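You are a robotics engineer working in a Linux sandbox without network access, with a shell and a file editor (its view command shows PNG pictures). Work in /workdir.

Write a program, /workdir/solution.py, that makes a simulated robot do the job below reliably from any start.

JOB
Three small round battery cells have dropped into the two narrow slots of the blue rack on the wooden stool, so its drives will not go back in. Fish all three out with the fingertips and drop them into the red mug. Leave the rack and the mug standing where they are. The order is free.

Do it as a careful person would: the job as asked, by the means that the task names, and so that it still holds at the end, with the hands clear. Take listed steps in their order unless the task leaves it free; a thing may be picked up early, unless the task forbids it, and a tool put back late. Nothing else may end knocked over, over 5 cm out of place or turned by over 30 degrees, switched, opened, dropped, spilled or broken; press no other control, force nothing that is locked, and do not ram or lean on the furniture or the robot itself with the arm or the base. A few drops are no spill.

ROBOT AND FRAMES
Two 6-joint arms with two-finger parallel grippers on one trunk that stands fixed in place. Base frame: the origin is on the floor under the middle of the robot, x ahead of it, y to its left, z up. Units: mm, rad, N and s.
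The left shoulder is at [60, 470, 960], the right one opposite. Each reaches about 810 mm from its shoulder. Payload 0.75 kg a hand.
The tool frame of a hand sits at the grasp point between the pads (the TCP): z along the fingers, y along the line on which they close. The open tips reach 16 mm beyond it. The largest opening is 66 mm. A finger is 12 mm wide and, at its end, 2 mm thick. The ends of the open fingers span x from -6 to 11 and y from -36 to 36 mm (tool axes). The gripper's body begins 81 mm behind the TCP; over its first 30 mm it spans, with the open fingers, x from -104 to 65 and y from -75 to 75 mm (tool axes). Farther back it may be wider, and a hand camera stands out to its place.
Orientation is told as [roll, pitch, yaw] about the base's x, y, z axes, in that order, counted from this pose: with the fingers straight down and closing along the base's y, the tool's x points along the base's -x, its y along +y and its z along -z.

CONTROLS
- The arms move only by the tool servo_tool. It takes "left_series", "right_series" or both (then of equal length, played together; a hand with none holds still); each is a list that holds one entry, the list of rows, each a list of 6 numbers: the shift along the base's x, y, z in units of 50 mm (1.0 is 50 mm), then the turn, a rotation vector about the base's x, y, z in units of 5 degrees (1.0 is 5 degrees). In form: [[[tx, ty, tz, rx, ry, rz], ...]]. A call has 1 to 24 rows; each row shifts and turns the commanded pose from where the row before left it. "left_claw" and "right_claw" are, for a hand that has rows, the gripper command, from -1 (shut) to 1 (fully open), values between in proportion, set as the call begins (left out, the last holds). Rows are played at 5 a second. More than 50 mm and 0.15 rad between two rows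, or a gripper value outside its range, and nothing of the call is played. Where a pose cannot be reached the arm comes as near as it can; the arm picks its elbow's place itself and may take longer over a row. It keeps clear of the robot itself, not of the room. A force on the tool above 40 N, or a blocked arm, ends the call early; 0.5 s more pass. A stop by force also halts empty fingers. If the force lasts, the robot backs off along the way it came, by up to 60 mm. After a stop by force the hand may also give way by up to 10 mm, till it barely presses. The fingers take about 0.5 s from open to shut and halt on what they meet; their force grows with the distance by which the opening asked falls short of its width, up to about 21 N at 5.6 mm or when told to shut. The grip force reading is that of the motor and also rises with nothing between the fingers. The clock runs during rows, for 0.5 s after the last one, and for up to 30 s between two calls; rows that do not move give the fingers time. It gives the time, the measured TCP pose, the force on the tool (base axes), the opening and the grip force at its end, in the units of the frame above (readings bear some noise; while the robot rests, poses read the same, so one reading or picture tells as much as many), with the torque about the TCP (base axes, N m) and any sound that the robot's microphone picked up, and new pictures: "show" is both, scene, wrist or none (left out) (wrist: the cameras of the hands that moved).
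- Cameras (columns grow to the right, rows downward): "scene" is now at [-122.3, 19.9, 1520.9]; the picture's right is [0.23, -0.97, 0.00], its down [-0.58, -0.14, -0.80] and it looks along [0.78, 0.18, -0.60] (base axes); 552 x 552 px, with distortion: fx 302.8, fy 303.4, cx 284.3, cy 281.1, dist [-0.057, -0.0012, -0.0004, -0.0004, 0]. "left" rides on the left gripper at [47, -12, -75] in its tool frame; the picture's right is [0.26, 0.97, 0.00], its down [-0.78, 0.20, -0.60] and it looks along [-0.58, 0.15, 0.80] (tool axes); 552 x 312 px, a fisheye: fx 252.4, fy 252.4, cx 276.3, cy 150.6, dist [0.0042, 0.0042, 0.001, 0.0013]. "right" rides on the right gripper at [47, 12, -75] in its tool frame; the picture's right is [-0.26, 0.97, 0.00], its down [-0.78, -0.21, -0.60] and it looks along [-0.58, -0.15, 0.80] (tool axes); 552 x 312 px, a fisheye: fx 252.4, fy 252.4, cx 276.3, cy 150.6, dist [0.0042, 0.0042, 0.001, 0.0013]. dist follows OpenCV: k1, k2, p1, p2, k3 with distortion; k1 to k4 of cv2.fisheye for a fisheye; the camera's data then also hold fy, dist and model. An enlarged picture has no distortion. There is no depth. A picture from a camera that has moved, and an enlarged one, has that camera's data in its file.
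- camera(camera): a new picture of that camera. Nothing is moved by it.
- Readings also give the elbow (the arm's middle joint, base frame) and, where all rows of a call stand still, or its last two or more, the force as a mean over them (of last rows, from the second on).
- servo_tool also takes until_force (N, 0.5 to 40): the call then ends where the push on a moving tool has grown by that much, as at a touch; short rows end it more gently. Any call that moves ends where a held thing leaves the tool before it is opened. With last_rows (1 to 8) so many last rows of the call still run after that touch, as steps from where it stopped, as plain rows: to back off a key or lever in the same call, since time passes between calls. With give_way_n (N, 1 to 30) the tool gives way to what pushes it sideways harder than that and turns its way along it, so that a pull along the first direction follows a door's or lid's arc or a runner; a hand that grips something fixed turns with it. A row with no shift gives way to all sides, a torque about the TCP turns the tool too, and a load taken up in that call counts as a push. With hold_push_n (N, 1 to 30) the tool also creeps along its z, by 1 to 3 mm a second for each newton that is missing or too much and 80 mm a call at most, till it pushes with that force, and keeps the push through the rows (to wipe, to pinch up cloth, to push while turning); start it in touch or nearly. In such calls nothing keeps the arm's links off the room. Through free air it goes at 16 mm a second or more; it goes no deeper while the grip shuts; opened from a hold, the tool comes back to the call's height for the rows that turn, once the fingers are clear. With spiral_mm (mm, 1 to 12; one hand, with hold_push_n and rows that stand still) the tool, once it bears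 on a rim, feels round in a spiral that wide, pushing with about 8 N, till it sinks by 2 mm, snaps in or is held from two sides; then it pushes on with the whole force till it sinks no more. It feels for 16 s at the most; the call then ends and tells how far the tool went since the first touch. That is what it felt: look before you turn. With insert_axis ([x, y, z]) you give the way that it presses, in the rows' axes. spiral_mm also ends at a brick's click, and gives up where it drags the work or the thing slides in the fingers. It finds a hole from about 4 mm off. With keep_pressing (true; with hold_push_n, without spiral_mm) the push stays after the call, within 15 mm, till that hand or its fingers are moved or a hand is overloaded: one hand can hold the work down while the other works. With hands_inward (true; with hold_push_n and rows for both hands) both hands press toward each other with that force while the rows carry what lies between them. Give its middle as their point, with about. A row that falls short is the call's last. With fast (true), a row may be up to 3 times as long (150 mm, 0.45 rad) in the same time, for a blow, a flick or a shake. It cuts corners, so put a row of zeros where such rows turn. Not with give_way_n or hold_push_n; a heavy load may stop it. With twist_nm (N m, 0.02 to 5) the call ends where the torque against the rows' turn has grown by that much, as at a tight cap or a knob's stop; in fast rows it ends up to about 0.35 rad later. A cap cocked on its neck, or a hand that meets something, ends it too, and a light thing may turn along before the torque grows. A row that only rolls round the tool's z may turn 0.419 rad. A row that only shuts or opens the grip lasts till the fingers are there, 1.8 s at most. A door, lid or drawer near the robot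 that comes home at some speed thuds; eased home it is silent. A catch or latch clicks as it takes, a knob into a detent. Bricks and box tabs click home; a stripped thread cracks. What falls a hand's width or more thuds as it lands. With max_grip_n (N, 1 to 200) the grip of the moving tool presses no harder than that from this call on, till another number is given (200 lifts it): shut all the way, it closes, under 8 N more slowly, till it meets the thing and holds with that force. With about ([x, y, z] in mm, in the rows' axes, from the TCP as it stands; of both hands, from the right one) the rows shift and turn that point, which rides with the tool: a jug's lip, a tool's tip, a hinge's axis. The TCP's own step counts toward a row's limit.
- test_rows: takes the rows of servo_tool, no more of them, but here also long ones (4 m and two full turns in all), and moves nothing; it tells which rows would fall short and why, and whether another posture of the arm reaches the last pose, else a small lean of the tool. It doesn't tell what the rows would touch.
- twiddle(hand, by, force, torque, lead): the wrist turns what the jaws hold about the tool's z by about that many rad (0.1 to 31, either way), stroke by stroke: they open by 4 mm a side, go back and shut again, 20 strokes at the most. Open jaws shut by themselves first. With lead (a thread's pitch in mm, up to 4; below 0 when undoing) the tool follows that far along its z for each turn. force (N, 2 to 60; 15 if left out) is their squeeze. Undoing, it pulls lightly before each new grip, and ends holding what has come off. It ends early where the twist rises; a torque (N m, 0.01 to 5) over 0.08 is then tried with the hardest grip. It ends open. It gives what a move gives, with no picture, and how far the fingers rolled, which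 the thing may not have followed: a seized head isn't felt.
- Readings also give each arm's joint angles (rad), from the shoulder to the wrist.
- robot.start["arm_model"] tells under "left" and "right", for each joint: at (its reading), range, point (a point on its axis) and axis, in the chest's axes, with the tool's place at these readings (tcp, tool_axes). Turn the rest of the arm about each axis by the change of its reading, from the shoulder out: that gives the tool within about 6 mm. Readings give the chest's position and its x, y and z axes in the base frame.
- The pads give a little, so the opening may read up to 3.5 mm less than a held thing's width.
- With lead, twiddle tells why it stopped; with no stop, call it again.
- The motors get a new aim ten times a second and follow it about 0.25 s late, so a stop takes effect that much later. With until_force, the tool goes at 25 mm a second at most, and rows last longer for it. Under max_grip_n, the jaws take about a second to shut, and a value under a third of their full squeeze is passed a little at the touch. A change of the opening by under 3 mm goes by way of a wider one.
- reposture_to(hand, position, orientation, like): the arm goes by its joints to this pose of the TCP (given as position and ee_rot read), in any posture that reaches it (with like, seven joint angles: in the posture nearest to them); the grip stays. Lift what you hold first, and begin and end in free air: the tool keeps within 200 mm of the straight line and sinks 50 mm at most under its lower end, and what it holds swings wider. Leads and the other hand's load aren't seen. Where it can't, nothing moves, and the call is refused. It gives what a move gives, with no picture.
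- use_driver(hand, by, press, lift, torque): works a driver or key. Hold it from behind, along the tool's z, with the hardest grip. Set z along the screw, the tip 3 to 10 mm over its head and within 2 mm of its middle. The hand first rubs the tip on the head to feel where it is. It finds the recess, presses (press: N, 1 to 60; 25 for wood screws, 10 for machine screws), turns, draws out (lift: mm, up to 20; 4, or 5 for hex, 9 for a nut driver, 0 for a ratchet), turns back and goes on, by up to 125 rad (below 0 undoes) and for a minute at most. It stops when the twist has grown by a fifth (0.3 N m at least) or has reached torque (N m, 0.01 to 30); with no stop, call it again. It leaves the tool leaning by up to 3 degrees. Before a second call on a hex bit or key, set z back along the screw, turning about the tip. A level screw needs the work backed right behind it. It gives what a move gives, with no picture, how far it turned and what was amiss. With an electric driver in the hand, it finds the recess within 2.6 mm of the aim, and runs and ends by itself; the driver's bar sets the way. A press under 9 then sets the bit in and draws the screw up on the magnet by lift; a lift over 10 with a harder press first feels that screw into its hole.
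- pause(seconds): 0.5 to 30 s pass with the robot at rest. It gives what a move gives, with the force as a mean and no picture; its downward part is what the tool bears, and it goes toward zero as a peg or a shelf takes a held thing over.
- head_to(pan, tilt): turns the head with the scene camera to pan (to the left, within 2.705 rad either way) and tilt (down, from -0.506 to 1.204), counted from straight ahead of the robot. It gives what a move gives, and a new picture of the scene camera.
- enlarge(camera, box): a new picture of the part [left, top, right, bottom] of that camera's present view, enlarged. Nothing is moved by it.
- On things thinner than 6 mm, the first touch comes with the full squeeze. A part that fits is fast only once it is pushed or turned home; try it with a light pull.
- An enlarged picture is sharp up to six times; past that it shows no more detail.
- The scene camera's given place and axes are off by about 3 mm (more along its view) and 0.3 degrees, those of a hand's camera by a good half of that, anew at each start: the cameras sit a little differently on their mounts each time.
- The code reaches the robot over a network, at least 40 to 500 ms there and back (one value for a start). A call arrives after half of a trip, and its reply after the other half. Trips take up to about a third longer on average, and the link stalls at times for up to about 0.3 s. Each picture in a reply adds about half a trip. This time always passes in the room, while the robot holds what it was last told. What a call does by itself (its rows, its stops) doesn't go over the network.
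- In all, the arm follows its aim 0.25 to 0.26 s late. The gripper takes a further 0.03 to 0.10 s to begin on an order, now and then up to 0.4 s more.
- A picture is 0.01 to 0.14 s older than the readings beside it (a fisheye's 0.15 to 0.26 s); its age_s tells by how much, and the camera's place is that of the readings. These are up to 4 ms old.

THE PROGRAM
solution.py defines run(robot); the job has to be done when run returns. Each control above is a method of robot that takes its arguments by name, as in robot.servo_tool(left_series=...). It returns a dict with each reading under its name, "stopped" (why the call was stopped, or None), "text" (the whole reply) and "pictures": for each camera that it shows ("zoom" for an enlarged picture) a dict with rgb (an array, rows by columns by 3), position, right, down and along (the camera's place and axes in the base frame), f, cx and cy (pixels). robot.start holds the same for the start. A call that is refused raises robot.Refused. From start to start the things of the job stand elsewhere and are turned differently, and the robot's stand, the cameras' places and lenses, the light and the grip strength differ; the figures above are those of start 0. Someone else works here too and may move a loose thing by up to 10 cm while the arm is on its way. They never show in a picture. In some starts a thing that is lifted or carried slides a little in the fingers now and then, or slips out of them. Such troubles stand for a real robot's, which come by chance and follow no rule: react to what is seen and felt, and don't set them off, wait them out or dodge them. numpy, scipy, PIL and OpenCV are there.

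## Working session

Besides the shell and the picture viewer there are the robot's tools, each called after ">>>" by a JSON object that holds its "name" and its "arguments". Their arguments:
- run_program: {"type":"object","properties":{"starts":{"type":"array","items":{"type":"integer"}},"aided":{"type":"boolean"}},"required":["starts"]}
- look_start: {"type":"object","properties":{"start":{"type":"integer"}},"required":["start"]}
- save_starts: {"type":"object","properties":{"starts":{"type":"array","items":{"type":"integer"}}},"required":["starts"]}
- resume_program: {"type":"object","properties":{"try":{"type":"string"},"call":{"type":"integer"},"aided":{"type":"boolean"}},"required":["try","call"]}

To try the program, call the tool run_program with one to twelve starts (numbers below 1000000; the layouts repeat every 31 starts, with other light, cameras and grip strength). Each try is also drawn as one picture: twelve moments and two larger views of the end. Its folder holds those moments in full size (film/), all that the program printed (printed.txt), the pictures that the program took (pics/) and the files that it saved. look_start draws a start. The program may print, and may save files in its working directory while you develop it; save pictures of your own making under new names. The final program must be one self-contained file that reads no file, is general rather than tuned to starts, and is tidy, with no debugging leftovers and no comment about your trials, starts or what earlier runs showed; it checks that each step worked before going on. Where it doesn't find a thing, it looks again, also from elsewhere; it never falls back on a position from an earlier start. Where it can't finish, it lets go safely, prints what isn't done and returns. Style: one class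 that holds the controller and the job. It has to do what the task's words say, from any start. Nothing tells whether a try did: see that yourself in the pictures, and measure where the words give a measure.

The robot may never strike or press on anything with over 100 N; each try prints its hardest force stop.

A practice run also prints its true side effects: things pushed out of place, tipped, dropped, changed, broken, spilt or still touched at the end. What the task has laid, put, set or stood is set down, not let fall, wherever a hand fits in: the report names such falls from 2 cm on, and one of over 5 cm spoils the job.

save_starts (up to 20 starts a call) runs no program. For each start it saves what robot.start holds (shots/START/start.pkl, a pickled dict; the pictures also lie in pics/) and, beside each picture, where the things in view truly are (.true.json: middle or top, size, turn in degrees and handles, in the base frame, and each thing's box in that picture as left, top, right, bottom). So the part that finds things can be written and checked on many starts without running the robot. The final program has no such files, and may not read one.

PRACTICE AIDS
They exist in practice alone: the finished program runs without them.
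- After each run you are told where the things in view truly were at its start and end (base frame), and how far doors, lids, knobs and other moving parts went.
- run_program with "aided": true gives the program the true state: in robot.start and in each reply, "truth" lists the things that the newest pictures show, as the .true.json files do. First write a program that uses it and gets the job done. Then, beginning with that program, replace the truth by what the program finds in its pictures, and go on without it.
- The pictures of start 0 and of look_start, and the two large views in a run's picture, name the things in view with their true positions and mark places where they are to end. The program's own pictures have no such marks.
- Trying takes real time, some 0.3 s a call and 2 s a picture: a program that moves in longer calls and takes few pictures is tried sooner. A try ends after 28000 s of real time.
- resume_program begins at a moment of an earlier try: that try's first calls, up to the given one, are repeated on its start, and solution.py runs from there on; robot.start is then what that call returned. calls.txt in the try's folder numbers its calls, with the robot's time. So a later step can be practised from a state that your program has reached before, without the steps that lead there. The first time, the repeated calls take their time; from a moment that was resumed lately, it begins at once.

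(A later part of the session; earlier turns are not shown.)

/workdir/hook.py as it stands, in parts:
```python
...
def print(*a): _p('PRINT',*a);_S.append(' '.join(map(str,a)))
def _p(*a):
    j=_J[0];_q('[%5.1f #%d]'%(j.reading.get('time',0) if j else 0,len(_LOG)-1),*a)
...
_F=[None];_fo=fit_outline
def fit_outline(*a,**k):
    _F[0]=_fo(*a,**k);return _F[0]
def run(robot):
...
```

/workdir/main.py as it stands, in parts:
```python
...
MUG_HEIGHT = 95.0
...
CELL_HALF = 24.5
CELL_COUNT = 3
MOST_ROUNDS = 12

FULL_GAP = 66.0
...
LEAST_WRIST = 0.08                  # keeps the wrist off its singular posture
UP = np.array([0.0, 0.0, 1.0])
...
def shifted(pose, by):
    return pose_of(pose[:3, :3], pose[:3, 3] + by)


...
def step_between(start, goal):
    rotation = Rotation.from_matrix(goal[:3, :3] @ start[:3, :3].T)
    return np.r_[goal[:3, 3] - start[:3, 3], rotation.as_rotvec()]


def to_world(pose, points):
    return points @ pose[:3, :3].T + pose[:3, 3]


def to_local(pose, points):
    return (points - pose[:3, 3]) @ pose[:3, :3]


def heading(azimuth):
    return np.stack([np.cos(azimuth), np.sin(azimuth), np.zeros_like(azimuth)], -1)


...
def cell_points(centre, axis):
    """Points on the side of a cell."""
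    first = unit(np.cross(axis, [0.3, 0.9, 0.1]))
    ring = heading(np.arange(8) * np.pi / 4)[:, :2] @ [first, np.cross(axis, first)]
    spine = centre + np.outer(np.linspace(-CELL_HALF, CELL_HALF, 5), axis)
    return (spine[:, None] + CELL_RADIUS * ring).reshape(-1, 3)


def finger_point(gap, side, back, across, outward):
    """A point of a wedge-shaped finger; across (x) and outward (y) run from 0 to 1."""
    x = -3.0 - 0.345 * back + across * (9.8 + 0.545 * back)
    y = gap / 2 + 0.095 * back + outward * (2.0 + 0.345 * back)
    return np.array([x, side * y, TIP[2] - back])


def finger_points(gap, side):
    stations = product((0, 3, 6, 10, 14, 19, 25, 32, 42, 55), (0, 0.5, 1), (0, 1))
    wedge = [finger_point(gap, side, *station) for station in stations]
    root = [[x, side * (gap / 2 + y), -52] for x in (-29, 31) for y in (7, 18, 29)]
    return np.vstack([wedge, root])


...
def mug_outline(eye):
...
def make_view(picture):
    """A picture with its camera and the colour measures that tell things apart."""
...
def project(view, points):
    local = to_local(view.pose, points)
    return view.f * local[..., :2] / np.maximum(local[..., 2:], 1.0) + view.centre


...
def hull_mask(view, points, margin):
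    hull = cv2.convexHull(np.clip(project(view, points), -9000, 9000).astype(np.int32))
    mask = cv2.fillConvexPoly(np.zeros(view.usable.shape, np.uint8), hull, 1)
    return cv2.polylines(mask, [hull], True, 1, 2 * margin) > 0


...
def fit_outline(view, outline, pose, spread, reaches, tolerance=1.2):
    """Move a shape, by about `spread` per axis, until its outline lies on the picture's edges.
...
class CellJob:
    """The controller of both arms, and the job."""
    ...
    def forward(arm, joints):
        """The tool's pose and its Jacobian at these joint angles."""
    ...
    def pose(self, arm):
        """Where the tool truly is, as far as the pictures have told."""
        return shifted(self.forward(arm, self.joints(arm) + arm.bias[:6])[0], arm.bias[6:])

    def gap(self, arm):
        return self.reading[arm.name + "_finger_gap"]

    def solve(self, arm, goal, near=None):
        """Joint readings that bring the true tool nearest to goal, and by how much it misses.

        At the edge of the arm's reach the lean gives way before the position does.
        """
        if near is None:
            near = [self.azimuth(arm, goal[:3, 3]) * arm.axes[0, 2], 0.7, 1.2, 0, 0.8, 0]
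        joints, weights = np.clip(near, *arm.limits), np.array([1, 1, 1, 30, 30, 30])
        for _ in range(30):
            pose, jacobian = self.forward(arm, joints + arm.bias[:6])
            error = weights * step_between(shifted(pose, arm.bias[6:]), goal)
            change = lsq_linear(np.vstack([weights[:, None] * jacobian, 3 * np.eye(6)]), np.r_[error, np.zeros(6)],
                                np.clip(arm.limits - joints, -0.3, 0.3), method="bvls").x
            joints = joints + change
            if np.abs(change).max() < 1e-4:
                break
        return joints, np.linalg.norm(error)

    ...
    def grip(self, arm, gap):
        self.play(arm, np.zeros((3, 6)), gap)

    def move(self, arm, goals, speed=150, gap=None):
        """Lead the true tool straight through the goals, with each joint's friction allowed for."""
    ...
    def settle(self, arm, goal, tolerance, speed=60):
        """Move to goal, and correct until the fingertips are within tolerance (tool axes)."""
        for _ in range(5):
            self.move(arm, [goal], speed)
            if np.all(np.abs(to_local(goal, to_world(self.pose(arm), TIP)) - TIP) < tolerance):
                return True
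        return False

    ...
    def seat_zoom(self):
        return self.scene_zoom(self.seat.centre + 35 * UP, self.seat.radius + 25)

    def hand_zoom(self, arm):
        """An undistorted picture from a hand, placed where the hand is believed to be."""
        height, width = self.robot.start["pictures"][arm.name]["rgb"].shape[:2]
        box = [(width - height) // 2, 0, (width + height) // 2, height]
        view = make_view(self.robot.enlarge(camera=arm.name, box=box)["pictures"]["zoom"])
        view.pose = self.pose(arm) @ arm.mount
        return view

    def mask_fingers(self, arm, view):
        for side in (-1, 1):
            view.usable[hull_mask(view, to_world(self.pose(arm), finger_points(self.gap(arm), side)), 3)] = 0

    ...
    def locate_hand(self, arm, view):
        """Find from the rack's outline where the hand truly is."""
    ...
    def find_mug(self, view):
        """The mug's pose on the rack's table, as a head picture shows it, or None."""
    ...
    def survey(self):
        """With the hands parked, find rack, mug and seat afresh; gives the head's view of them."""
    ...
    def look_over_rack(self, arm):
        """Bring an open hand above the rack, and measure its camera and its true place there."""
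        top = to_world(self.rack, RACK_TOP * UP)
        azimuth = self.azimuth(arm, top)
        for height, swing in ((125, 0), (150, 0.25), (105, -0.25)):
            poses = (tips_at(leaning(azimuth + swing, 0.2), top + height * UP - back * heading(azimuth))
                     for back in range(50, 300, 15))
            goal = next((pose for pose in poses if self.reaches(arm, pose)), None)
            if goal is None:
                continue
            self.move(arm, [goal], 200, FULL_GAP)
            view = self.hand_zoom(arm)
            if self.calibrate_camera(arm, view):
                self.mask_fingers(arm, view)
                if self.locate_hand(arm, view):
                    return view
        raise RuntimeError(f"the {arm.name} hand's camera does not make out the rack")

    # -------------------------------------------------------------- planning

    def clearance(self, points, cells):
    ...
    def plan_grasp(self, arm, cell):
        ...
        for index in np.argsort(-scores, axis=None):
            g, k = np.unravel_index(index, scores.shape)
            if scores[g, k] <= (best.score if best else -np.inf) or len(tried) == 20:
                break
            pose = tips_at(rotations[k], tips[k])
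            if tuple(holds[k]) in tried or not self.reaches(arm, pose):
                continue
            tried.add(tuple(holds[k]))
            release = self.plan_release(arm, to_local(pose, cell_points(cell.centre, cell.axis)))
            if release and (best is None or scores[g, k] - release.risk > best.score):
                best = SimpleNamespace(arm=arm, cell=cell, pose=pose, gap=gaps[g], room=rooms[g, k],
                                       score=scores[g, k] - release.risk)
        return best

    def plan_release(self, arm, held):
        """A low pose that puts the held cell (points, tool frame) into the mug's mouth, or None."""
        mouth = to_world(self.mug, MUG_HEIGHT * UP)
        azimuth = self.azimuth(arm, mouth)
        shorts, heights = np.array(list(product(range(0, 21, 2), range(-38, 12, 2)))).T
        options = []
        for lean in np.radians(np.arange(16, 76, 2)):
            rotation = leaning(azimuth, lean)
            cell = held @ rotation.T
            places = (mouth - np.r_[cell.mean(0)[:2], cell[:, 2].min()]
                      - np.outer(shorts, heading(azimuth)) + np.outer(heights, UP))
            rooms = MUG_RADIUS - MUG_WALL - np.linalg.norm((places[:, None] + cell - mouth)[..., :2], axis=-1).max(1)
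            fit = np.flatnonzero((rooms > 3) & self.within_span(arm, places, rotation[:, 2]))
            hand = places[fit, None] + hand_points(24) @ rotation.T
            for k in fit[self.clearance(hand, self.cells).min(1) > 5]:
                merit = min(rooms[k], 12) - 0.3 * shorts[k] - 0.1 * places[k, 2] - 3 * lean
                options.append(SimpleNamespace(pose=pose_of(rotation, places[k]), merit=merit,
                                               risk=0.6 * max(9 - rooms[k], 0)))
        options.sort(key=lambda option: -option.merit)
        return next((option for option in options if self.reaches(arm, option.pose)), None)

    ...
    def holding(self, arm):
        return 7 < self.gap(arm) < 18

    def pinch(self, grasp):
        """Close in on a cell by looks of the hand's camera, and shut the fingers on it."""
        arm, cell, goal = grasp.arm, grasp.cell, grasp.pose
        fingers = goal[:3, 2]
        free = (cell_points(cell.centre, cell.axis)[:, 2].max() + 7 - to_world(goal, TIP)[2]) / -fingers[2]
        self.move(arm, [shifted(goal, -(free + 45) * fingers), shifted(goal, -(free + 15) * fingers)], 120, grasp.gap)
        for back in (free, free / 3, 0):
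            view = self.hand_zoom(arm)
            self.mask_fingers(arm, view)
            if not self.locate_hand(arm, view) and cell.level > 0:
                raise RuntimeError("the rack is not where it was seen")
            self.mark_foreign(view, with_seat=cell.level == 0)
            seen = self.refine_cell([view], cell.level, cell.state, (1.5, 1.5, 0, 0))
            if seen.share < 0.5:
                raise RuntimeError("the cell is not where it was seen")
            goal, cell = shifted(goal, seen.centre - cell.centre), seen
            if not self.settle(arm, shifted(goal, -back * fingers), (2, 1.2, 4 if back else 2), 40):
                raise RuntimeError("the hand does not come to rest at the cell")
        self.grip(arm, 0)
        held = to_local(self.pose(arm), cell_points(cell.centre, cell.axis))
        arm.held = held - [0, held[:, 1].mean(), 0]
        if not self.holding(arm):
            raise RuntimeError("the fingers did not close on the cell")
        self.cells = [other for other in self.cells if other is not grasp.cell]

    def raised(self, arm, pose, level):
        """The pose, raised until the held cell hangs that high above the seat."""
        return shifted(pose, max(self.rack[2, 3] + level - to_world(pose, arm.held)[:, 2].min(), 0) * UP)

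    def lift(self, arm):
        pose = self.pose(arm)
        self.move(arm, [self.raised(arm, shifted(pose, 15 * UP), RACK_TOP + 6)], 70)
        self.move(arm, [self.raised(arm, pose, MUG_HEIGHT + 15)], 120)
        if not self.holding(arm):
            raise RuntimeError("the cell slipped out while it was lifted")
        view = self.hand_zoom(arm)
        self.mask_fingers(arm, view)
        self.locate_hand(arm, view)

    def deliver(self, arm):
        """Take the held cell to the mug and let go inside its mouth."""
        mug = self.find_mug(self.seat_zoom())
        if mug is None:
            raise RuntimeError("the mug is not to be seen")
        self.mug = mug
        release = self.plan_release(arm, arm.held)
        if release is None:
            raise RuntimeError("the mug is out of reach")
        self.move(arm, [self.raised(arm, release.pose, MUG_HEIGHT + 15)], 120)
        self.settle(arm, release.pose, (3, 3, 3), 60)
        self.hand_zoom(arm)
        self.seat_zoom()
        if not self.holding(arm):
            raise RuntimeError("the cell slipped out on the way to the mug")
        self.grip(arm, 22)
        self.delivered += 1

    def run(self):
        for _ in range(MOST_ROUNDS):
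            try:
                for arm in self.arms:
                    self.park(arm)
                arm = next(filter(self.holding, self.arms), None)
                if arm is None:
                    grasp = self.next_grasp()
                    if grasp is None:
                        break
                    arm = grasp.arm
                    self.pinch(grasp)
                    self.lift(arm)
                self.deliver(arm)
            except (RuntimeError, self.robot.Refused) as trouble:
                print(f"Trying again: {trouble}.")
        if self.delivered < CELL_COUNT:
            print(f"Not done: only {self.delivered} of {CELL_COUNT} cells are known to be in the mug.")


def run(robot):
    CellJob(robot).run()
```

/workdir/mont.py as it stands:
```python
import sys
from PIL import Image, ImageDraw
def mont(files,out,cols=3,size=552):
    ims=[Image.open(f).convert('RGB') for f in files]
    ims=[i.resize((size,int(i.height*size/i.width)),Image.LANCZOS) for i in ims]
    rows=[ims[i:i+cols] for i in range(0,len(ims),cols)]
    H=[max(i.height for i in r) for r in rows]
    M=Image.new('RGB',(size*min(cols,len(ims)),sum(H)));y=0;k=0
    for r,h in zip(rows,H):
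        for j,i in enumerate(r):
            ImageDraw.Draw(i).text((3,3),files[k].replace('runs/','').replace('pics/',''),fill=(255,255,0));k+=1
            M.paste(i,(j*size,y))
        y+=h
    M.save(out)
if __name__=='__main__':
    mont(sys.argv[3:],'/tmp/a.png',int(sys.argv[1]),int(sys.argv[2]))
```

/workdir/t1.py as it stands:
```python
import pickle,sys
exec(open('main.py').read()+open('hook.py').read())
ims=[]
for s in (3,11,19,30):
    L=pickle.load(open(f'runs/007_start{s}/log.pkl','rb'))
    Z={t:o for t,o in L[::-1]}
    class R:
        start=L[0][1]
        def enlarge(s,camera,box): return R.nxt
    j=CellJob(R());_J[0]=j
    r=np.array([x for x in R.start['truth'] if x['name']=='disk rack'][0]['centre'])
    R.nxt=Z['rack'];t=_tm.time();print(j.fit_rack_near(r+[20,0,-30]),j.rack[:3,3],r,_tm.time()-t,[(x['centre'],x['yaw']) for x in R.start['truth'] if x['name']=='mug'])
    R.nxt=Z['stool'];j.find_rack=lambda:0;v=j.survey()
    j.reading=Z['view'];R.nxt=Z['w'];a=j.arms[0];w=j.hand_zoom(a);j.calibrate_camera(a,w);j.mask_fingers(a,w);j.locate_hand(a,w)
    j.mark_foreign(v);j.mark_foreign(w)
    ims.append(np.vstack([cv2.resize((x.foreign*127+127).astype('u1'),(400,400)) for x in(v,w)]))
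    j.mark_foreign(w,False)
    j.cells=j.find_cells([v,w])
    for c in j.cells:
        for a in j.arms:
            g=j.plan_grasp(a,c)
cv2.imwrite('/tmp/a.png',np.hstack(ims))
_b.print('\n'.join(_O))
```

```bash
cd /workdir && ls runs/011_start1/pics | grep png | tr '\n' ' '; python3 mont.py 4 380 runs/011_start0/pics/0{08,15,21,22}_zoom.png runs/011_start1/pics/0{20,21,24,25}_zoom.png 2>&1 | tail -1
```

```text
000_left.png 000_right.png 000_scene.png 003_scene.png 004_zoom.png 005_zoom.png 006_zoom.png 008_zoom.png 011_zoom.png 013_zoom.png 015_zoom.png 022_zoom.png 023_zoom.png 027_zoom.png 028_zoom.png 033_zoom.png 035_zoom.png 038_zoom.png 040_zoom.png 042_zoom.png 049_zoom.png 050_zoom.png 056_zoom.png 063_zoom.png 070_zoom.png 077_zoom.png 083_zoom.png 089_zoom.png 095_zoom.png 101_zoom.png 107_zoom.png 113_zoom.png FileNotFoundError: [Errno 2] No such file or directory: 'runs/011_start1/pics/020_zoom.png'
```

```bash
cd /workdir && python3 mont.py 4 380 runs/011_start0/pics/0{08,15,21,22}_zoom.png runs/011_start1/pics/0{22,23,27,28}_zoom.png
```

```text
(no output)
```

View /tmp/a.png

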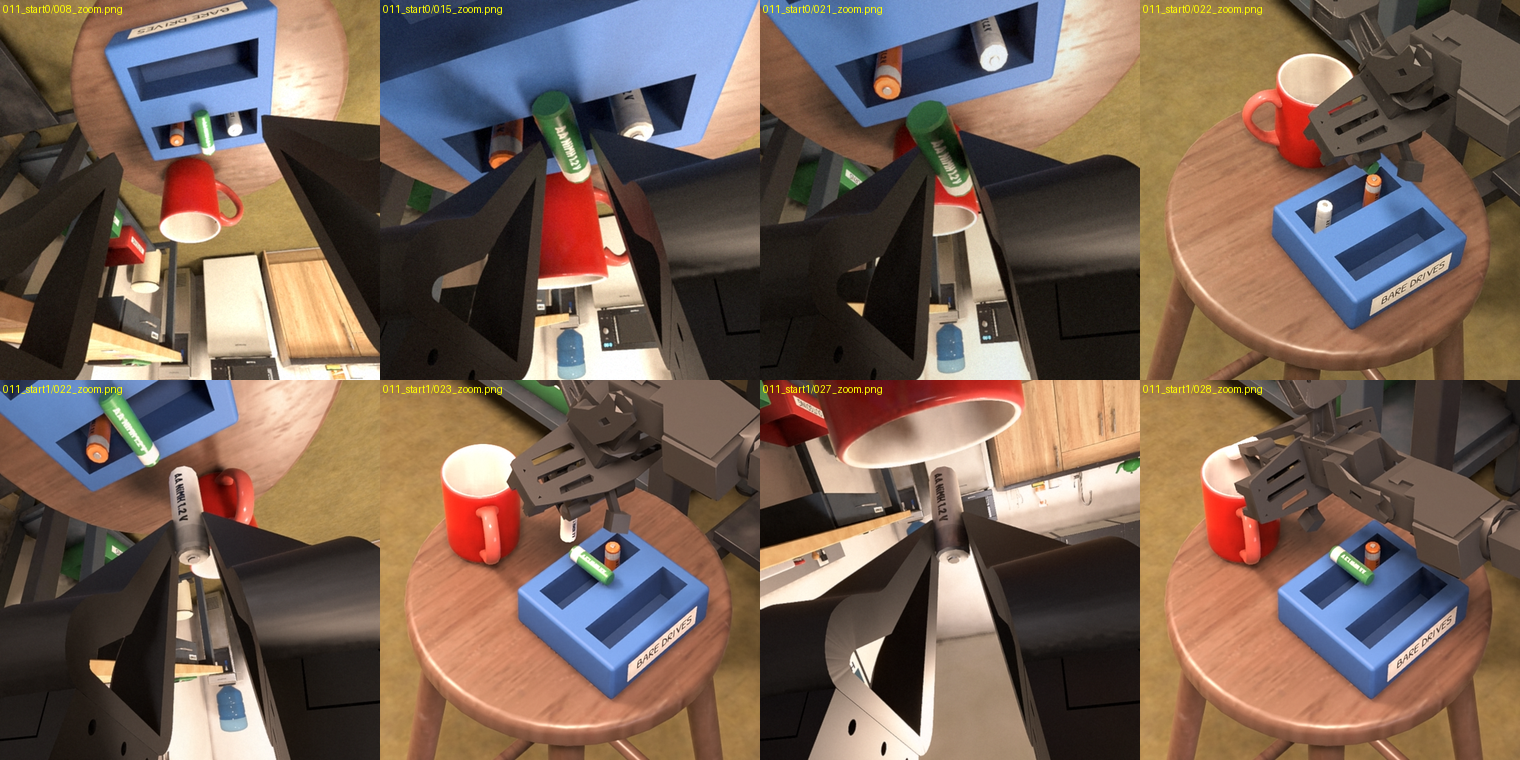

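```bash
cd /workdir && cat > t2.py <<'E'
import pickle,sys,glob
exec(open('main.py').read())
np.set_printoptions(precision=1,suppress=True)
for d in sorted(glob.glob('runs/011_*')+glob.glob('runs/009_*')):
    L=pickle.load(open(d+'/log.pkl','rb'))
    S=[(i,o) for i,(n,k,o) in enumerate(L) if n=='head_to' or (n=='enlarge' and k['camera']=='scene')]
    it=iter(S)
    class R:
        start=L[0][2]
        def enlarge(s,**k): return next(it)[1]
        head_to=enlarge
    j=CellJob(R());j.survey()
    out=[]
    for i,o in list(it)[:12]:
        v=make_view(o['pictures']['zoom'])
        c=fit_outline(v,mug_outline,j.mug,np.zeros(6),(5,),2.5)[2]
        m=max(fit_outline(v,mug_outline,shifted(j.mug,7*heading(a)),np.zeros(6),(5,),2.5)[2] for a in np.arange(0,6.28,.2))
        out.append('%d/%d'%(c,m))
    print(d,' '.join(out))
E
python3 t2.py
```

```text
runs/009_start3 46/23 41/19 45/22 45/22 43/22 45/22 44/23 43/21
runs/011_start0 21/15 42/21 17/10 42/21 15/11 42/21 19/12 42/21 38/19 21/14 42/21
runs/011_start1 38/22 27/16 45/26 45/26 45/26 45/26 45/26 45/26 45/26 45/26 45/26 45/26
runs/011_start23 43/25 24/16 43/24 23/17 26/15 43/25 43/25 15/14 44/25 27/22 43/25
runs/011_start30 43/22 19/10 44/22 24/11 20/10 43/22 43/22 20/9 43/22
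runs/011_start4 24/11 19/13 43/22 18/11 44/22 20/13 43/22 43/22 21/13 43/22
runs/011_start5 43/22 24/16 42/23 42/22 24/20 42/22 43/21 26/19 42/22
runs/011_start6 44/24 25/16 45/24 45/24 20/12 45/24 40/20 20/13 45/24
runs/011_start9 35/19 26/24 44/23 34/19 42/22 44/22 45/22 38/24 44/23
```

```bash
cd /workdir && cat > t3.py <<'E'
import pickle,sys,glob,copy
exec(open('main.py').read())
np.set_printoptions(precision=1,suppress=True)
out=[]
for d in sys.argv[2:]:
    L=pickle.load(open(d+'/log.pkl','rb'));it=iter(L[1:]);last=[None]
    class R:
        start=L[0][2];Refused=KeyError
        def __getattr__(s,n):
            def f(**k):
                m,_,o=next(it);assert m==n,(m,n);last[0]=o;return o
            return f
    j=CellJob(R());hz=j.hand_zoom
    def h(arm):
        v=hz(arm)
        if j.holding(arm):
            out.append(dict(run=d,pic=last[0]['pictures']['zoom'],cam=v.pose,tool=j.pose(arm),gap=j.gap(arm),mug=j.mug,rack=j.rack,held=arm.held,truth=last[0]['truth'],where=sys._getframe(1).f_code.co_name))
        return v
    j.hand_zoom=h
    try: j.run()
    except (AssertionError,StopIteration) as e: print(d,e)
pickle.dump(out,open(sys.argv[1],'wb'))
E
(python3 t3.py /tmp/h1.pkl runs/011_start{0,4,5,9} > /dev/null &  python3 t3.py /tmp/h2.pkl runs/011_start{6,23,30,1} > /dev/null; wait)
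cat > t4.py <<'E'
import pickle
exec(open('main.py').read())
np.set_printoptions(precision=1,suppress=True)
ims=[]
for e in pickle.load(open('/tmp/h1.pkl','rb'))+pickle.load(open('/tmp/h2.pkl','rb')):
    if e['where']!='deliver': continue
    v=make_view(e['pic']);v.pose=e['cam']
    for side in(-1,1): v.usable[hull_mask(v,to_world(e['tool'],finger_points(e['gap'],side)),3)]=0
    v.usable[hull_mask(v,to_world(e['tool'],e['held']),5)]=0
    p,sh,n=fit_outline(v,mug_outline,e['mug'],[10,10,3,0,0,0],(40,25,14,8,5),2.5)
    m=[t for t in e['truth'] if t['name']=='mug'];c=[t for t in e['truth'] if 'cell' in t['name']]
    tr=''
    if m and c:
        c=max(c,key=lambda t:t['centre'][2]);m=m[0];ax=np.array(m['centre'])-19*heading(np.radians(m['yaw']))-47.5*UP
        tr=np.array(c['centre'])-ax
    cb=to_world(e['tool'],e['held'].mean(0))
    print(e['run'],'share %.2f n %d'%(sh,n),'believed',cb-e['mug'][:3,3],'wrist',cb-p[:3,3],'true',tr)
    im=e['pic']['rgb'].copy()
    for P,col in((e['mug'],(0,255,255)),(p,(0,255,0))):
        for q in project(v,to_world(P,np.array([o[0] for o in mug_outline(to_local(P,v.pose[:3,3]))]))): cv2.circle(im,tuple(int(x) for x in q),3,col,-1)
    cv2.polylines(im,[cv2.convexHull(project(v,to_world(e['tool'],e['held'])).astype(np.int32))],True,(255,0,255),1)
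    ims.append(cv2.resize(im,(300,300)))
ims=ims[:18]
cv2.imwrite('/tmp/a.png',np.vstack([np.hstack(ims[i:i+6]) for i in range(0,18,6)])[...,::-1])
E
python3 t4.py
```

```text
runs/011_start0 share 0.77 n 23 believed [ -1.2   0.4 103.3] wrist [ -0.    1.2 103.7] true [ -1.    2.2 103.5]
runs/011_start0 share 0.64 n 21 believed [-0.6  0.2 91.2] wrist [-0.4  0.5 90.6] true [-1.   1.2 94.5]
runs/011_start0 share 0.62 n 20 believed [-0.2 -1.3 93.1] wrist [ 0.4 -0.9 91.9] true [-0.  -0.8 93.5]
runs/011_start4 share 0.62 n 15 believed [  0.4   0.2 103.1] wrist [  0.5  -0.5 101.3] true [  1.2   1.6 101.5]
runs/011_start4 share 0.66 n 21 believed [ 0.9 -0.7 91.3] wrist [ 1.6 -0.7 89.5] true [ 2.2  0.6 91.5]
runs/011_start4 share 0.61 n 20 believed [-0.2  1.1 90.5] wrist [ 1.1  1.1 87.8] true [ 1.2  0.6 90.5]
runs/011_start5 share 0.67 n 12 believed [ -1.7   0.4 102.7] wrist [  0.1  -1.7 101.6] true [  1.   -2.9 102.5]
runs/011_start5 share 0.85 n 28 believed [-0.6  0.3 90. ] wrist [ 1.1 -1.5 88.2] true [ 1.  -1.9 91.5]
runs/011_start5 share 0.81 n 26 believed [ 1.4  0.1 90.9] wrist [ 2.9 -2.  87.2] true [ 3.  -3.9 89.5]
runs/011_start9 share 0.76 n 26 believed [-0.3 -0.3 98.1] wrist [ 0.8 -1.4 96.3] true [-0.2 -1.4 97.5]
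runs/011_start9 share 0.78 n 32 believed [-0.2  0.8 84.2] wrist [ 1.4  1.4 82. ] true [-1.2  0.6 83.5]
runs/011_start9 share 0.84 n 32 believed [-2.3  0.6 81.3] wrist [-0.9 -0.5 78.7] true [-0.2  1.6 70.5]
runs/011_start6 share 0.68 n 19 believed [ -1.8  -1.  125.1] wrist [  0.1   0.3 122.8] true [ -2.2   0.4 124.5]
runs/011_start6 share 0.77 n 23 believed [-0.9 -0.1 93.7] wrist [ 0.6 -1.  92.5] true [-0.2 -0.6 94.5]
runs/011_start6 share 0.81 n 26 believed [-0.4 -1.2 95.3] wrist [ 0.2 -0.6 93.5] true [-0.2  1.4 95.5]
runs/011_start23 share 0.85 n 23 believed [ -2.2  -1.1 119.6] wrist [  0.1  -2.2 116. ] true [ -1.8  -4.  119.5]
runs/011_start23 share 0.89 n 25 believed [-1.6 -1.6 91.7] wrist [-1.6 -1.8 90. ] true [-3.8 -3.  92.5]
runs/011_start23 share 0.82 n 28 believed [ 2.2  1.1 98.5] wrist [ 0.4  0.8 95.6] true [-0.8  1.  97.5]
runs/011_start30 share 0.78 n 21 believed [ -4.3  -3.2 115.1] wrist [ -3.9  -0.8 112.2] true [ -5.2  -0.7 114.5]
runs/011_start30 share 0.87 n 26 believed [ 0.1 -0.9 92.7] wrist [ 0.8  0.5 92. ] true [-0.2  0.3 94.5]
runs/011_start30 share 0.87 n 26 believed [-3.6 -0.2 95.9] wrist [-3.7  1.4 93.1] true [-4.2  1.3 96.5]
runs/011_start1 share 0.92 n 23 believed [ -3.7  -2.9 126.7] wrist [ -2.   -2.8 124.3] true [ -4.5  -3.3 127.5]
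```

View /tmp/a.png

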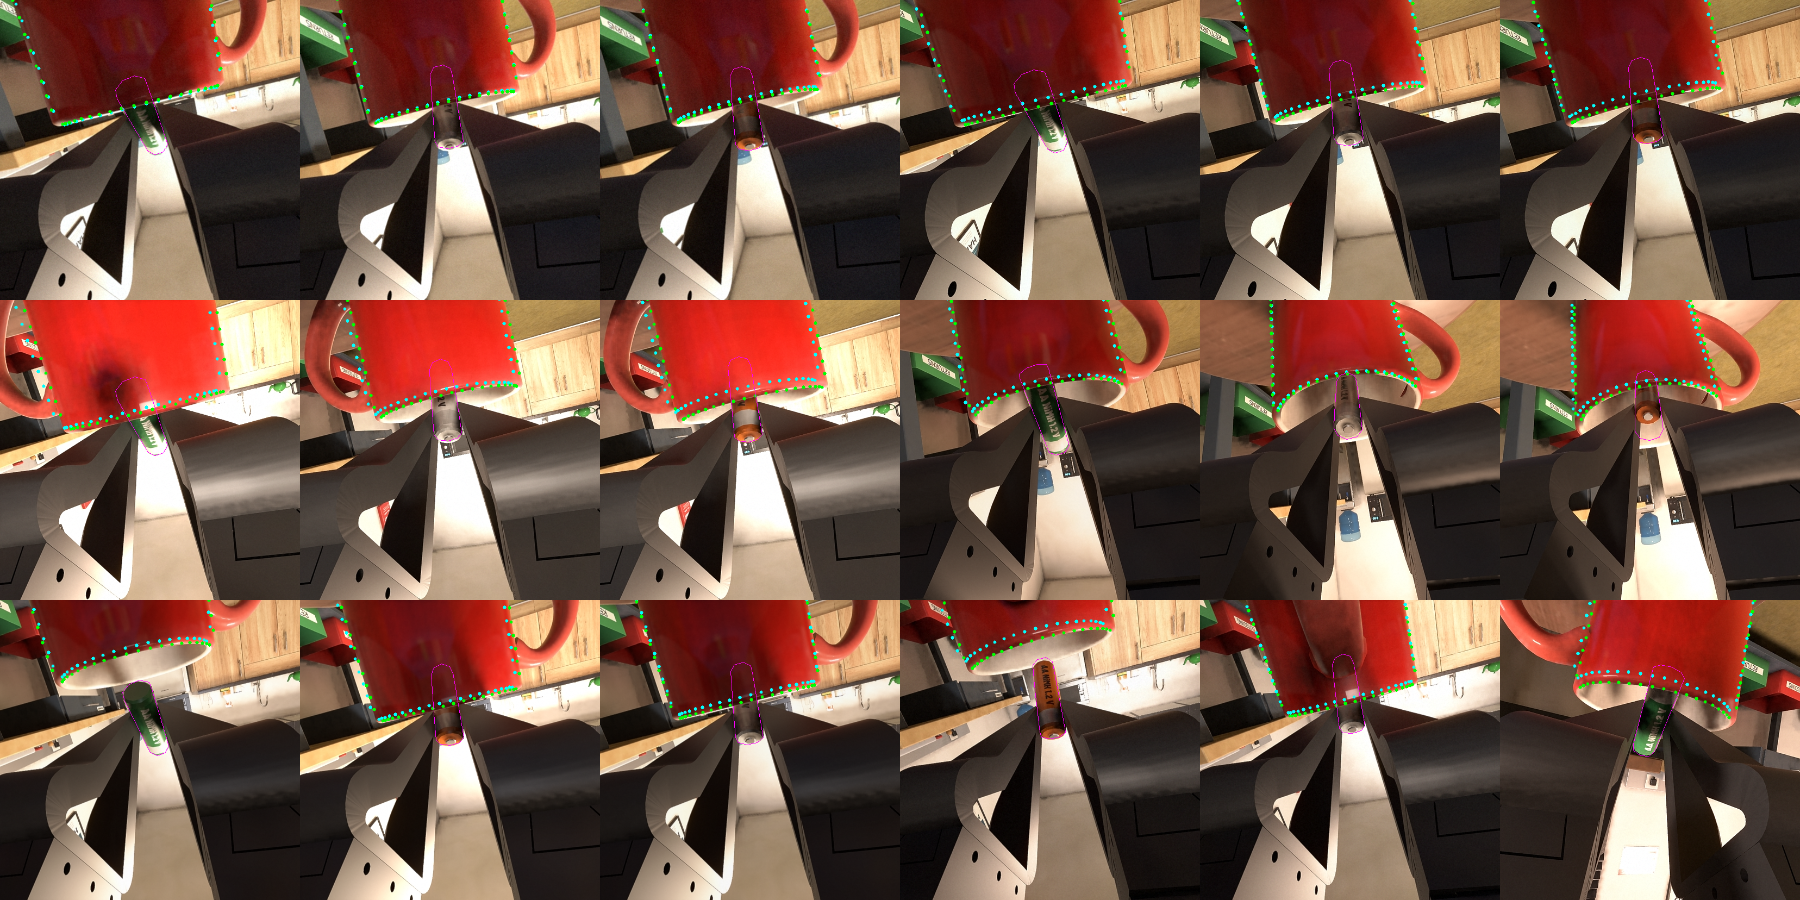

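```bash
cd /workdir && grep -E 'TRUTH|grip|plan_release' -B1 runs/011_start9/log.txt | grep -v -E '^--|find_mug' | cut -c1-160; grep -E 'move l|grip|TRUTH|left' runs/011_start23/log.txt | tail -24 | cut -c1-170
```

```text
[  3.1 #3] TRUTH mug [565.  31. 786.] yaw 119.0 tilt 0 | cell [488. -35. 769.] yaw -45.0 tilt 0 | cell [509. -57. 791.] yaw -45.0 tilt 90 | rack [488. -78. 761.
[  4.3 #4] TRUTH cell [530. -78. 769.] yaw -45.0 tilt 0
[  8.2 #7] move r tips [ -2.4 -49.6 169.2] lean 12 err [-0.2  0.7  0.8] q [0.75, 0.52, 1.28, 0.0, 1.15, 0.0] F 19 gap 66.1 
[  8.2 #8] TRUTH stool [530. -35. 368.] yaw -45.0 tilt 0
[ 25.0 #16] move r tips [ 0.1 31.5 42.3] lean 8 err [-0.3  0.  -0.2] q [0.71, 1.06, 0.7, 0.08, 1.25, 0.07] F 19 gap 22.3 
[ 26.5 #17] grip 0 gap 12.8 force 24.0 
[ 29.5 #19] move r tips [ -0.2  32.7 105.8] lean 10 err [-0.8  0.   1.3] q [0.71, 0.96, 0.7, 0.08, 1.32, 0.07] F 14 gap 12.8 
[ 29.5 #20] TRUTH cell [509. -56. 854.] yaw -47.0 tilt 88
[ 29.5 #21] plan_release right tips-mug [ 5.8  5.5 92.4] cell-mug [ 0.  -0.  98.5] lean 50 risk 0.0 
[ 34.6 #23] move r tips [ -5.1 133.9  92. ] lean 50 err [ 0.6 -0.  -0.1] q [0.73, 0.92, 1.07, 0.07, 0.29, 0.1] F 6 gap 12.8 
[ 34.6 #24] TRUTH cell [574.  13. 836.] yaw -57.0 tilt 48
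[ 36.8 #26] grip 22 gap 21.8 force 0.0 
[ 41.6 #28] move r tips [   2.3 -265.2  315.7] lean 13 err [ -0.9  -1.5 -10.5] q [0.67, -0.3, 1.87, 0.08, 1.35, 0.08] F 13 gap 21.8 
[ 41.6 #29] TRUTH cell [581.  12. 753.] yaw -45.0 tilt 90
[ 59.9 #39] move r tips [-30.4  33.   34.2] lean 8 err [-0.4  0.2  0.5] q [0.77, 1.06, 0.73, 0.07, 1.21, 0.09] F 26 gap 22.3 
[ 61.4 #40] grip 0 gap 12.8 force 24.0 
[ 64.8 #42] move r tips [-30.   35.7 139.9] lean 12 err [-2.6 -0.3 -1.4] q [0.77, 0.9, 0.7, 0.07, 1.34, 0.1] F 33 gap 12.8 
[ 64.8 #43] TRUTH cell [490. -33. 875.] yaw -45.0 tilt 4
[ 64.8 #44] plan_release right tips-mug [ 0.1  0.1 87.9] cell-mug [ 0.   0.  83.7] lean 36 risk 0.0 
[ 70.8 #47] move r tips [ -5.6 127.   88.4] lean 36 err [-0.6  0.7 -0.1] q [0.73, 1.03, 0.75, 0.08, 0.74, 0.1] F 8 gap 12.8 
[ 70.8 #48] TRUTH cell [573.  15. 822.] yaw -47.0 tilt 28
[ 72.9 #50] grip 22 gap 22.0 force 0.2 
[ 77.7 #52] move r tips [   1.2 -264.9  316.1] lean 13 err [ -1.   -0.3 -11. ] q [0.67, -0.3, 1.86, 0.08, 1.36, 0.09] F 12 gap 22.0 
[ 77.7 #53] TRUTH cell [561.  15. 753.] yaw -15.0 tilt 90 | cell [585.   8. 753.] yaw -42.0 tilt 90
[ 90.6 #62] move r tips [30.1 31.7 34.3] lean 12 err [ 1.2 -0.4  0.2] q [0.66, 1.0, 0.85, 0.08, 1.09, 0.09] F 23 gap 21.5 
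[ 92.1 #63] grip 0 gap 12.8 force 23.9 
[ 95.5 #65] move r tips [ 31.3  32.4 135.6] lean 12 err [ 0.8 -1.   2.9] q [0.66, 0.91, 0.7, 0.08, 1.33, 0.1] F 9 gap 12.8 
[ 95.5 #66] TRUTH cell [532. -78. 860.] yaw -35.0 tilt 2
[ 95.5 #67] plan_release right tips-mug [ 0.1  0.  88.6] cell-mug [ 0.   0.  84.1] lean 36 risk 0.0 
[100.8 #69] move r tips [ -7.3 124.9  85.7] lean 36 err [2.7 2.  1.6] q [0.73, 1.03, 0.75, 0.08, 0.75, 0.09] F 7 gap 12.8 
[100.8 #70] TRUTH cell [574.  16. 809.] yaw -33.0 tilt 25
[103.0 #72] grip 22 gap 21.8 force 0.0 
[108.0 #74] move r tips [   1.  -264.6  314. ] lean 13 err [-0.8 -0.2 -8.8] q [0.66, -0.29, 1.87, 0.09, 1.35, 0.06] F 12 gap 21.8 
[108.0 #75] TRUTH cell [558.  17. 753.] yaw -10.0 tilt 90 | cell [587.   5. 753.] yaw -36.0 tilt 90
[ 80.3 #52] TRUTH cell [607. 101. 753.] yaw -53.0 tilt 90 | cell [614.  76. 753.] yaw 94.0 tilt 90
[ 83.3 #54] plan_grasp left tips [ 2.  29.3 45.3] lean 16 z [0.27, -0.07, -0.96] y [0.96, -0.0, 0.27] gap 34 room 8.2 score 8.8 (0.9s)
[ 94.4 #58] move l tips [-50.9   4.1 168.5] lean 11 err [1.3 1.3 1.2] q [0.83, 0.76, 0.85, -0.0, 1.33, 0.01] F 29 gap 66.0 
[ 94.4 #59] plan_grasp left tips [ 2.3 28.7 45.4] lean 20 z [0.31, -0.15, -0.94] y [0.95, -0.0, 0.31] gap 34 room 8.1 score 8.5 (1.0s)
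[101.1 #60] move l tips [-9.6 33.8 78.7] lean 20 err [-0.1 -0.9  1. ] q [0.73, 0.96, 0.83, 0.17, 1.1, -1.7] F 27 gap 34.1 
[102.6 #62] move l tips [-5.1 32.5 65.2] lean 20 err [ 0.9 -0.8  0.3] q [0.73, 0.98, 0.82, 0.18, 1.07, -1.7] F 26 gap 34.1 
[104.1 #64] move l tips [ 0.4 27.8 52.8] lean 20 err [-1.1  0.7 -0.2] q [0.74, 1.03, 0.77, 0.17, 1.07, -1.7] F 31 gap 34.1 
[105.4 #66] move l tips [ 0.8 27.9 45. ] lean 20 err [ 0.1 -1.4 -0. ] q [0.74, 1.05, 0.77, 0.17, 1.07, -1.7] F 29 gap 34.1 
[106.4 #67] move l tips [ 2.4 27.9 44.5] lean 20 err [ 0.2 -0.   0.9] q [0.74, 1.05, 0.76, 0.17, 1.07, -1.7] F 29 gap 34.1 
[107.8 #68] grip 0 gap 12.7 force 24.1 
[109.2 #69] move l tips [ 4.7 27.1 57.8] lean 20 err [-0.   0.6  2.6] q [0.74, 1.05, 0.72, 0.17, 1.11, -1.7] F 9 gap 12.7 
[110.6 #70] move l tips [  4.   27.3 112.4] lean 21 err [-0.5  1.6 -2.5] q [0.74, 0.97, 0.7, 0.17, 1.19, -1.67] F 13 gap 12.7 
[110.6 #71] TRUTH cell [510.  12. 859.] yaw -45.0 tilt 90
[112.5 #73] move l tips [ -7.8  27.7 154.4] lean 21 err [0.1 0.2 0.5] q [0.74, 0.87, 0.75, 0.16, 1.23, -1.66] F 31 gap 12.7 
[117.6 #74] move l tips [-322.6   54.8  318. ] lean 13 err [-0.4  0.5 -8.9] q [0.72, -0.26, 1.82, -0.01, 1.4, 0.02] F 14 gap 12.7 
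[117.6 #75] TRUTH cell [ 295.  258. 1067.] yaw 48.0 tilt 94
[117.6 #75] plan_release left tips-mug [ 5.  -3.4 93.5] cell-mug [ 0.   0.  98.4] lean 50 risk 0.0 
[122.6 #76] move l tips [ 25.5 158.3 121.9] lean 49 err [3.8 0.7 2.6] q [0.6, 0.76, 1.26, -0.01, 0.3, 0.02] F 20 gap 12.7 
[124.0 #77] move l tips [ 26.8 160.1  93.6] lean 50 err [-0.9  2.2  0.9] q [0.6, 0.82, 1.28, -0.01, 0.21, 0.01] F 8 gap 12.7 
[124.0 #78] TRUTH cell [613.  91. 836.] yaw 48.0 tilt 132
[126.1 #80] grip 22 gap 21.7 force 0.2 
[128.3 #81] move l tips [  6.4 155.3 151.7] lean 49 err [ 5.8 -0.1  3.3] q [0.6, 0.65, 1.36, 0.01, 0.3, -0.0] F 22 gap 21.7 
[130.9 #82] move l tips [-324.3   55.4  313.6] lean 12 err [ 2.1  1.2 -4.9] q [0.72, -0.26, 1.83, -0.0, 1.4, 0.01] F 11 gap 21.7 
[130.9 #83] TRUTH cell [604. 102. 753.] yaw 122.0 tilt 90 | cell [619.  84. 767.] yaw 1.0 tilt 90
```

```bash
cd /workdir && cp main.py main_v2.py && cat > ed.py <<'E'
class Ed:
    def __init__(s,f='main.py'): s.f=f;s.s=open(f).read()
    def cut(s,a,b,new):
        i=s.s.index(a);j=s.s.index(b,i);s.s=s.s[:i]+new+s.s[j:]
    def rep(s,a,b,n=1):
        assert s.s.count(a)==n,(s.s.count(a),a)
        s.s=s.s.replace(a,b)
    def save(s): open(s.f,'w').write(s.s)
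E
python3 - <<'E'
from ed import Ed
e=Ed()
e.cut("        joints, weights = np.clip(near","            if np.abs(change).max() < 1e-4",'''        joints, limits, weights = near, arm.limits.copy(), np.array([1, 1, 1, 30, 30, 30])
        for _ in range(30):
            # With the wrist nearly straight, the forearm would roll far for very little gain.
            limits[:, 3] = np.array([-1, 1]) * min(6 * max(joints[4], LEAST_WRIST) ** 2, 2.5) - arm.bias[3]
            joints = np.clip(joints, *limits)
            pose, jacobian = self.forward(arm, joints + arm.bias[:6])
            error = weights * step_between(shifted(pose, arm.bias[6:]), goal)
            change = lsq_linear(np.vstack([weights[:, None] * jacobian, 3 * np.eye(6)]), np.r_[error, np.zeros(6)],
                                np.clip(limits - joints, -0.3, 0.3), method="bvls").x
            joints = joints + change
''')
e.rep("CELL_COUNT = 3\n","CELL_COUNT = 3\nSLIDE = 12.0                        # how far a held cell may have slid down unnoticed\n")
e.rep('''def finger_point(gap,''','''def held_points(pose, cell):
    """The room, in the tool frame, that a cell pinched at this pose may come to take up."""
    points = cell_points(cell.centre, cell.axis)
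    places = to_local(pose, np.array([points, points - SLIDE * cell.axis[2] * cell.axis]))
    places[..., 1] -= places[..., 1].mean(1, keepdims=True)
    return places.reshape(-1, 3)


def finger_point(gap,''')
e.rep("self.plan_release(arm, to_local(pose, cell_points(cell.centre, cell.axis)))","self.plan_release(arm, held_points(pose, cell))")
e.rep('''        held = to_local(self.pose(arm), cell_points(cell.centre, cell.axis))
        arm.held = held - [0, held[:, 1].mean(), 0]
''','''        arm.held = held_points(self.pose(arm), cell)
''')
e.rep("np.arange(16, 76, 2)","np.arange(16, 71, 2)")
e.rep("risk=0.6 * max(9 - rooms[k], 0)))","risk=0.6 * max(8 - rooms[k], 0) + 0.08 * max(heights[k] + 15, 0)))")
e.rep("self.raised(arm, pose, MUG_HEIGHT + 15)","self.raised(arm, pose, MUG_HEIGHT + 12)")
e.cut("    def deliver(self, arm):","    def run(self):",'''    def deliver(self, arm, mug_confirmed):
        """Take the held cell to the mug, aim by the hand's camera and let go inside the mouth."""
        release = self.plan_release(arm, arm.held)
        if release is None:
            raise RuntimeError("the mug is out of reach")
        self.move(arm, [self.raised(arm, release.pose, MUG_HEIGHT + 12)], 150)
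        view = self.hand_zoom(arm)
        self.mask_fingers(arm, view)
        view.usable[hull_mask(view, to_world(self.pose(arm), arm.held), 5)] = 0
        seen, share, count = fit_outline(view, mug_outline, self.mug, [10, 10, 3, 0, 0, 0], (60, 40, 25, 14, 8, 5), 2.5)
        if share > 0.5 and count >= 12:
            release.pose = shifted(release.pose, seen[:3, 3] - self.mug[:3, 3])
        elif not mug_confirmed:
            raise RuntimeError("the mug is not where it was seen")
        if not self.settle(arm, release.pose, (4, 3, 3), 60):
            raise RuntimeError("the hand does not come to rest over the mug")
        if not self.holding(arm):
            raise RuntimeError("the cell slipped out on the way to the mug")
        self.grip(arm, 22)
        self.delivered += 1

''')
e.rep('''                    self.lift(arm)
                self.deliver(arm)
''','''                    self.lift(arm)
                    self.deliver(arm, False)
                else:
                    before = self.mug[:3, 3]
                    self.survey()
                    self.deliver(arm, np.linalg.norm(self.mug[:3, 3] - before) < 3)
''')
e.rep('''        self.locate_hand(arm, view)

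    def deliver''','''        self.locate_hand(arm, view)
        mug = self.find_mug(self.seat_zoom())
        if mug is not None and np.linalg.norm(mug[:3, 3] - self.mug[:3, 3]) > 8:
            self.mug = mug

    def deliver''')
e.save()
h=Ed('hook.py')
h.rep("    _F[0]=_fo(*a,**k);return _F[0]","""    _F[0]=r=_fo(*a,**k)
    if a[1] is mug_outline and a[3][2]: _p('wrist mug fit',r[0][:3,3]-a[2][:3,3],'share %.2f n %d'%r[1:])
    return r""")
h.save()
E
cat main.py hook.py > solution.py; python3 t1.py | grep -E 'plan_|rror' | cut -c1-200 | tail -6
```

```text
[  7.3 #-1] plan_grasp right tips [ 0.3 32.6 45.6] lean 24 z [0.02, 0.41, -0.91] y [-1.0, 0.0, -0.02] gap 25 room 4.7 score 8.8 (1.3s)
[  7.3 #-1] plan_grasp left tips [ 3.6 24.5 46.1] lean 32 z [0.5, -0.19, -0.85] y [0.86, -0.0, 0.5] gap 20 room 0.9 score 3.0 (1.0s)
[  7.3 #-1] plan_grasp right tips [-30.1  33.1  38.1] lean 24 z [0.07, 0.4, -0.91] y [-0.99, 0.17, 0.0] gap 22 room 3.6 score 9.6 (0.9s)
[  7.3 #-1] plan_grasp left tips [-28.5  30.5  46.9] lean 24 z [0.41, 0.03, -0.91] y [-0.08, 1.0, 0.0] gap 20 room 3.2 score 6.3 (1.2s)
[  7.3 #-1] plan_grasp right tips [30.1 33.3 40.1] lean 28 z [-0.08, 0.46, -0.88] y [-0.98, -0.18, 0.0] gap 22 room 4.2 score 8.9 (0.9s)
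[  7.3 #-1] plan_grasp left tips [35.3 31.8 46.5] lean 44 z [0.69, 0.12, -0.72] y [-0.17, 0.99, 0.0] gap 20 room 1.5 score 4.5 (0.7s)
```

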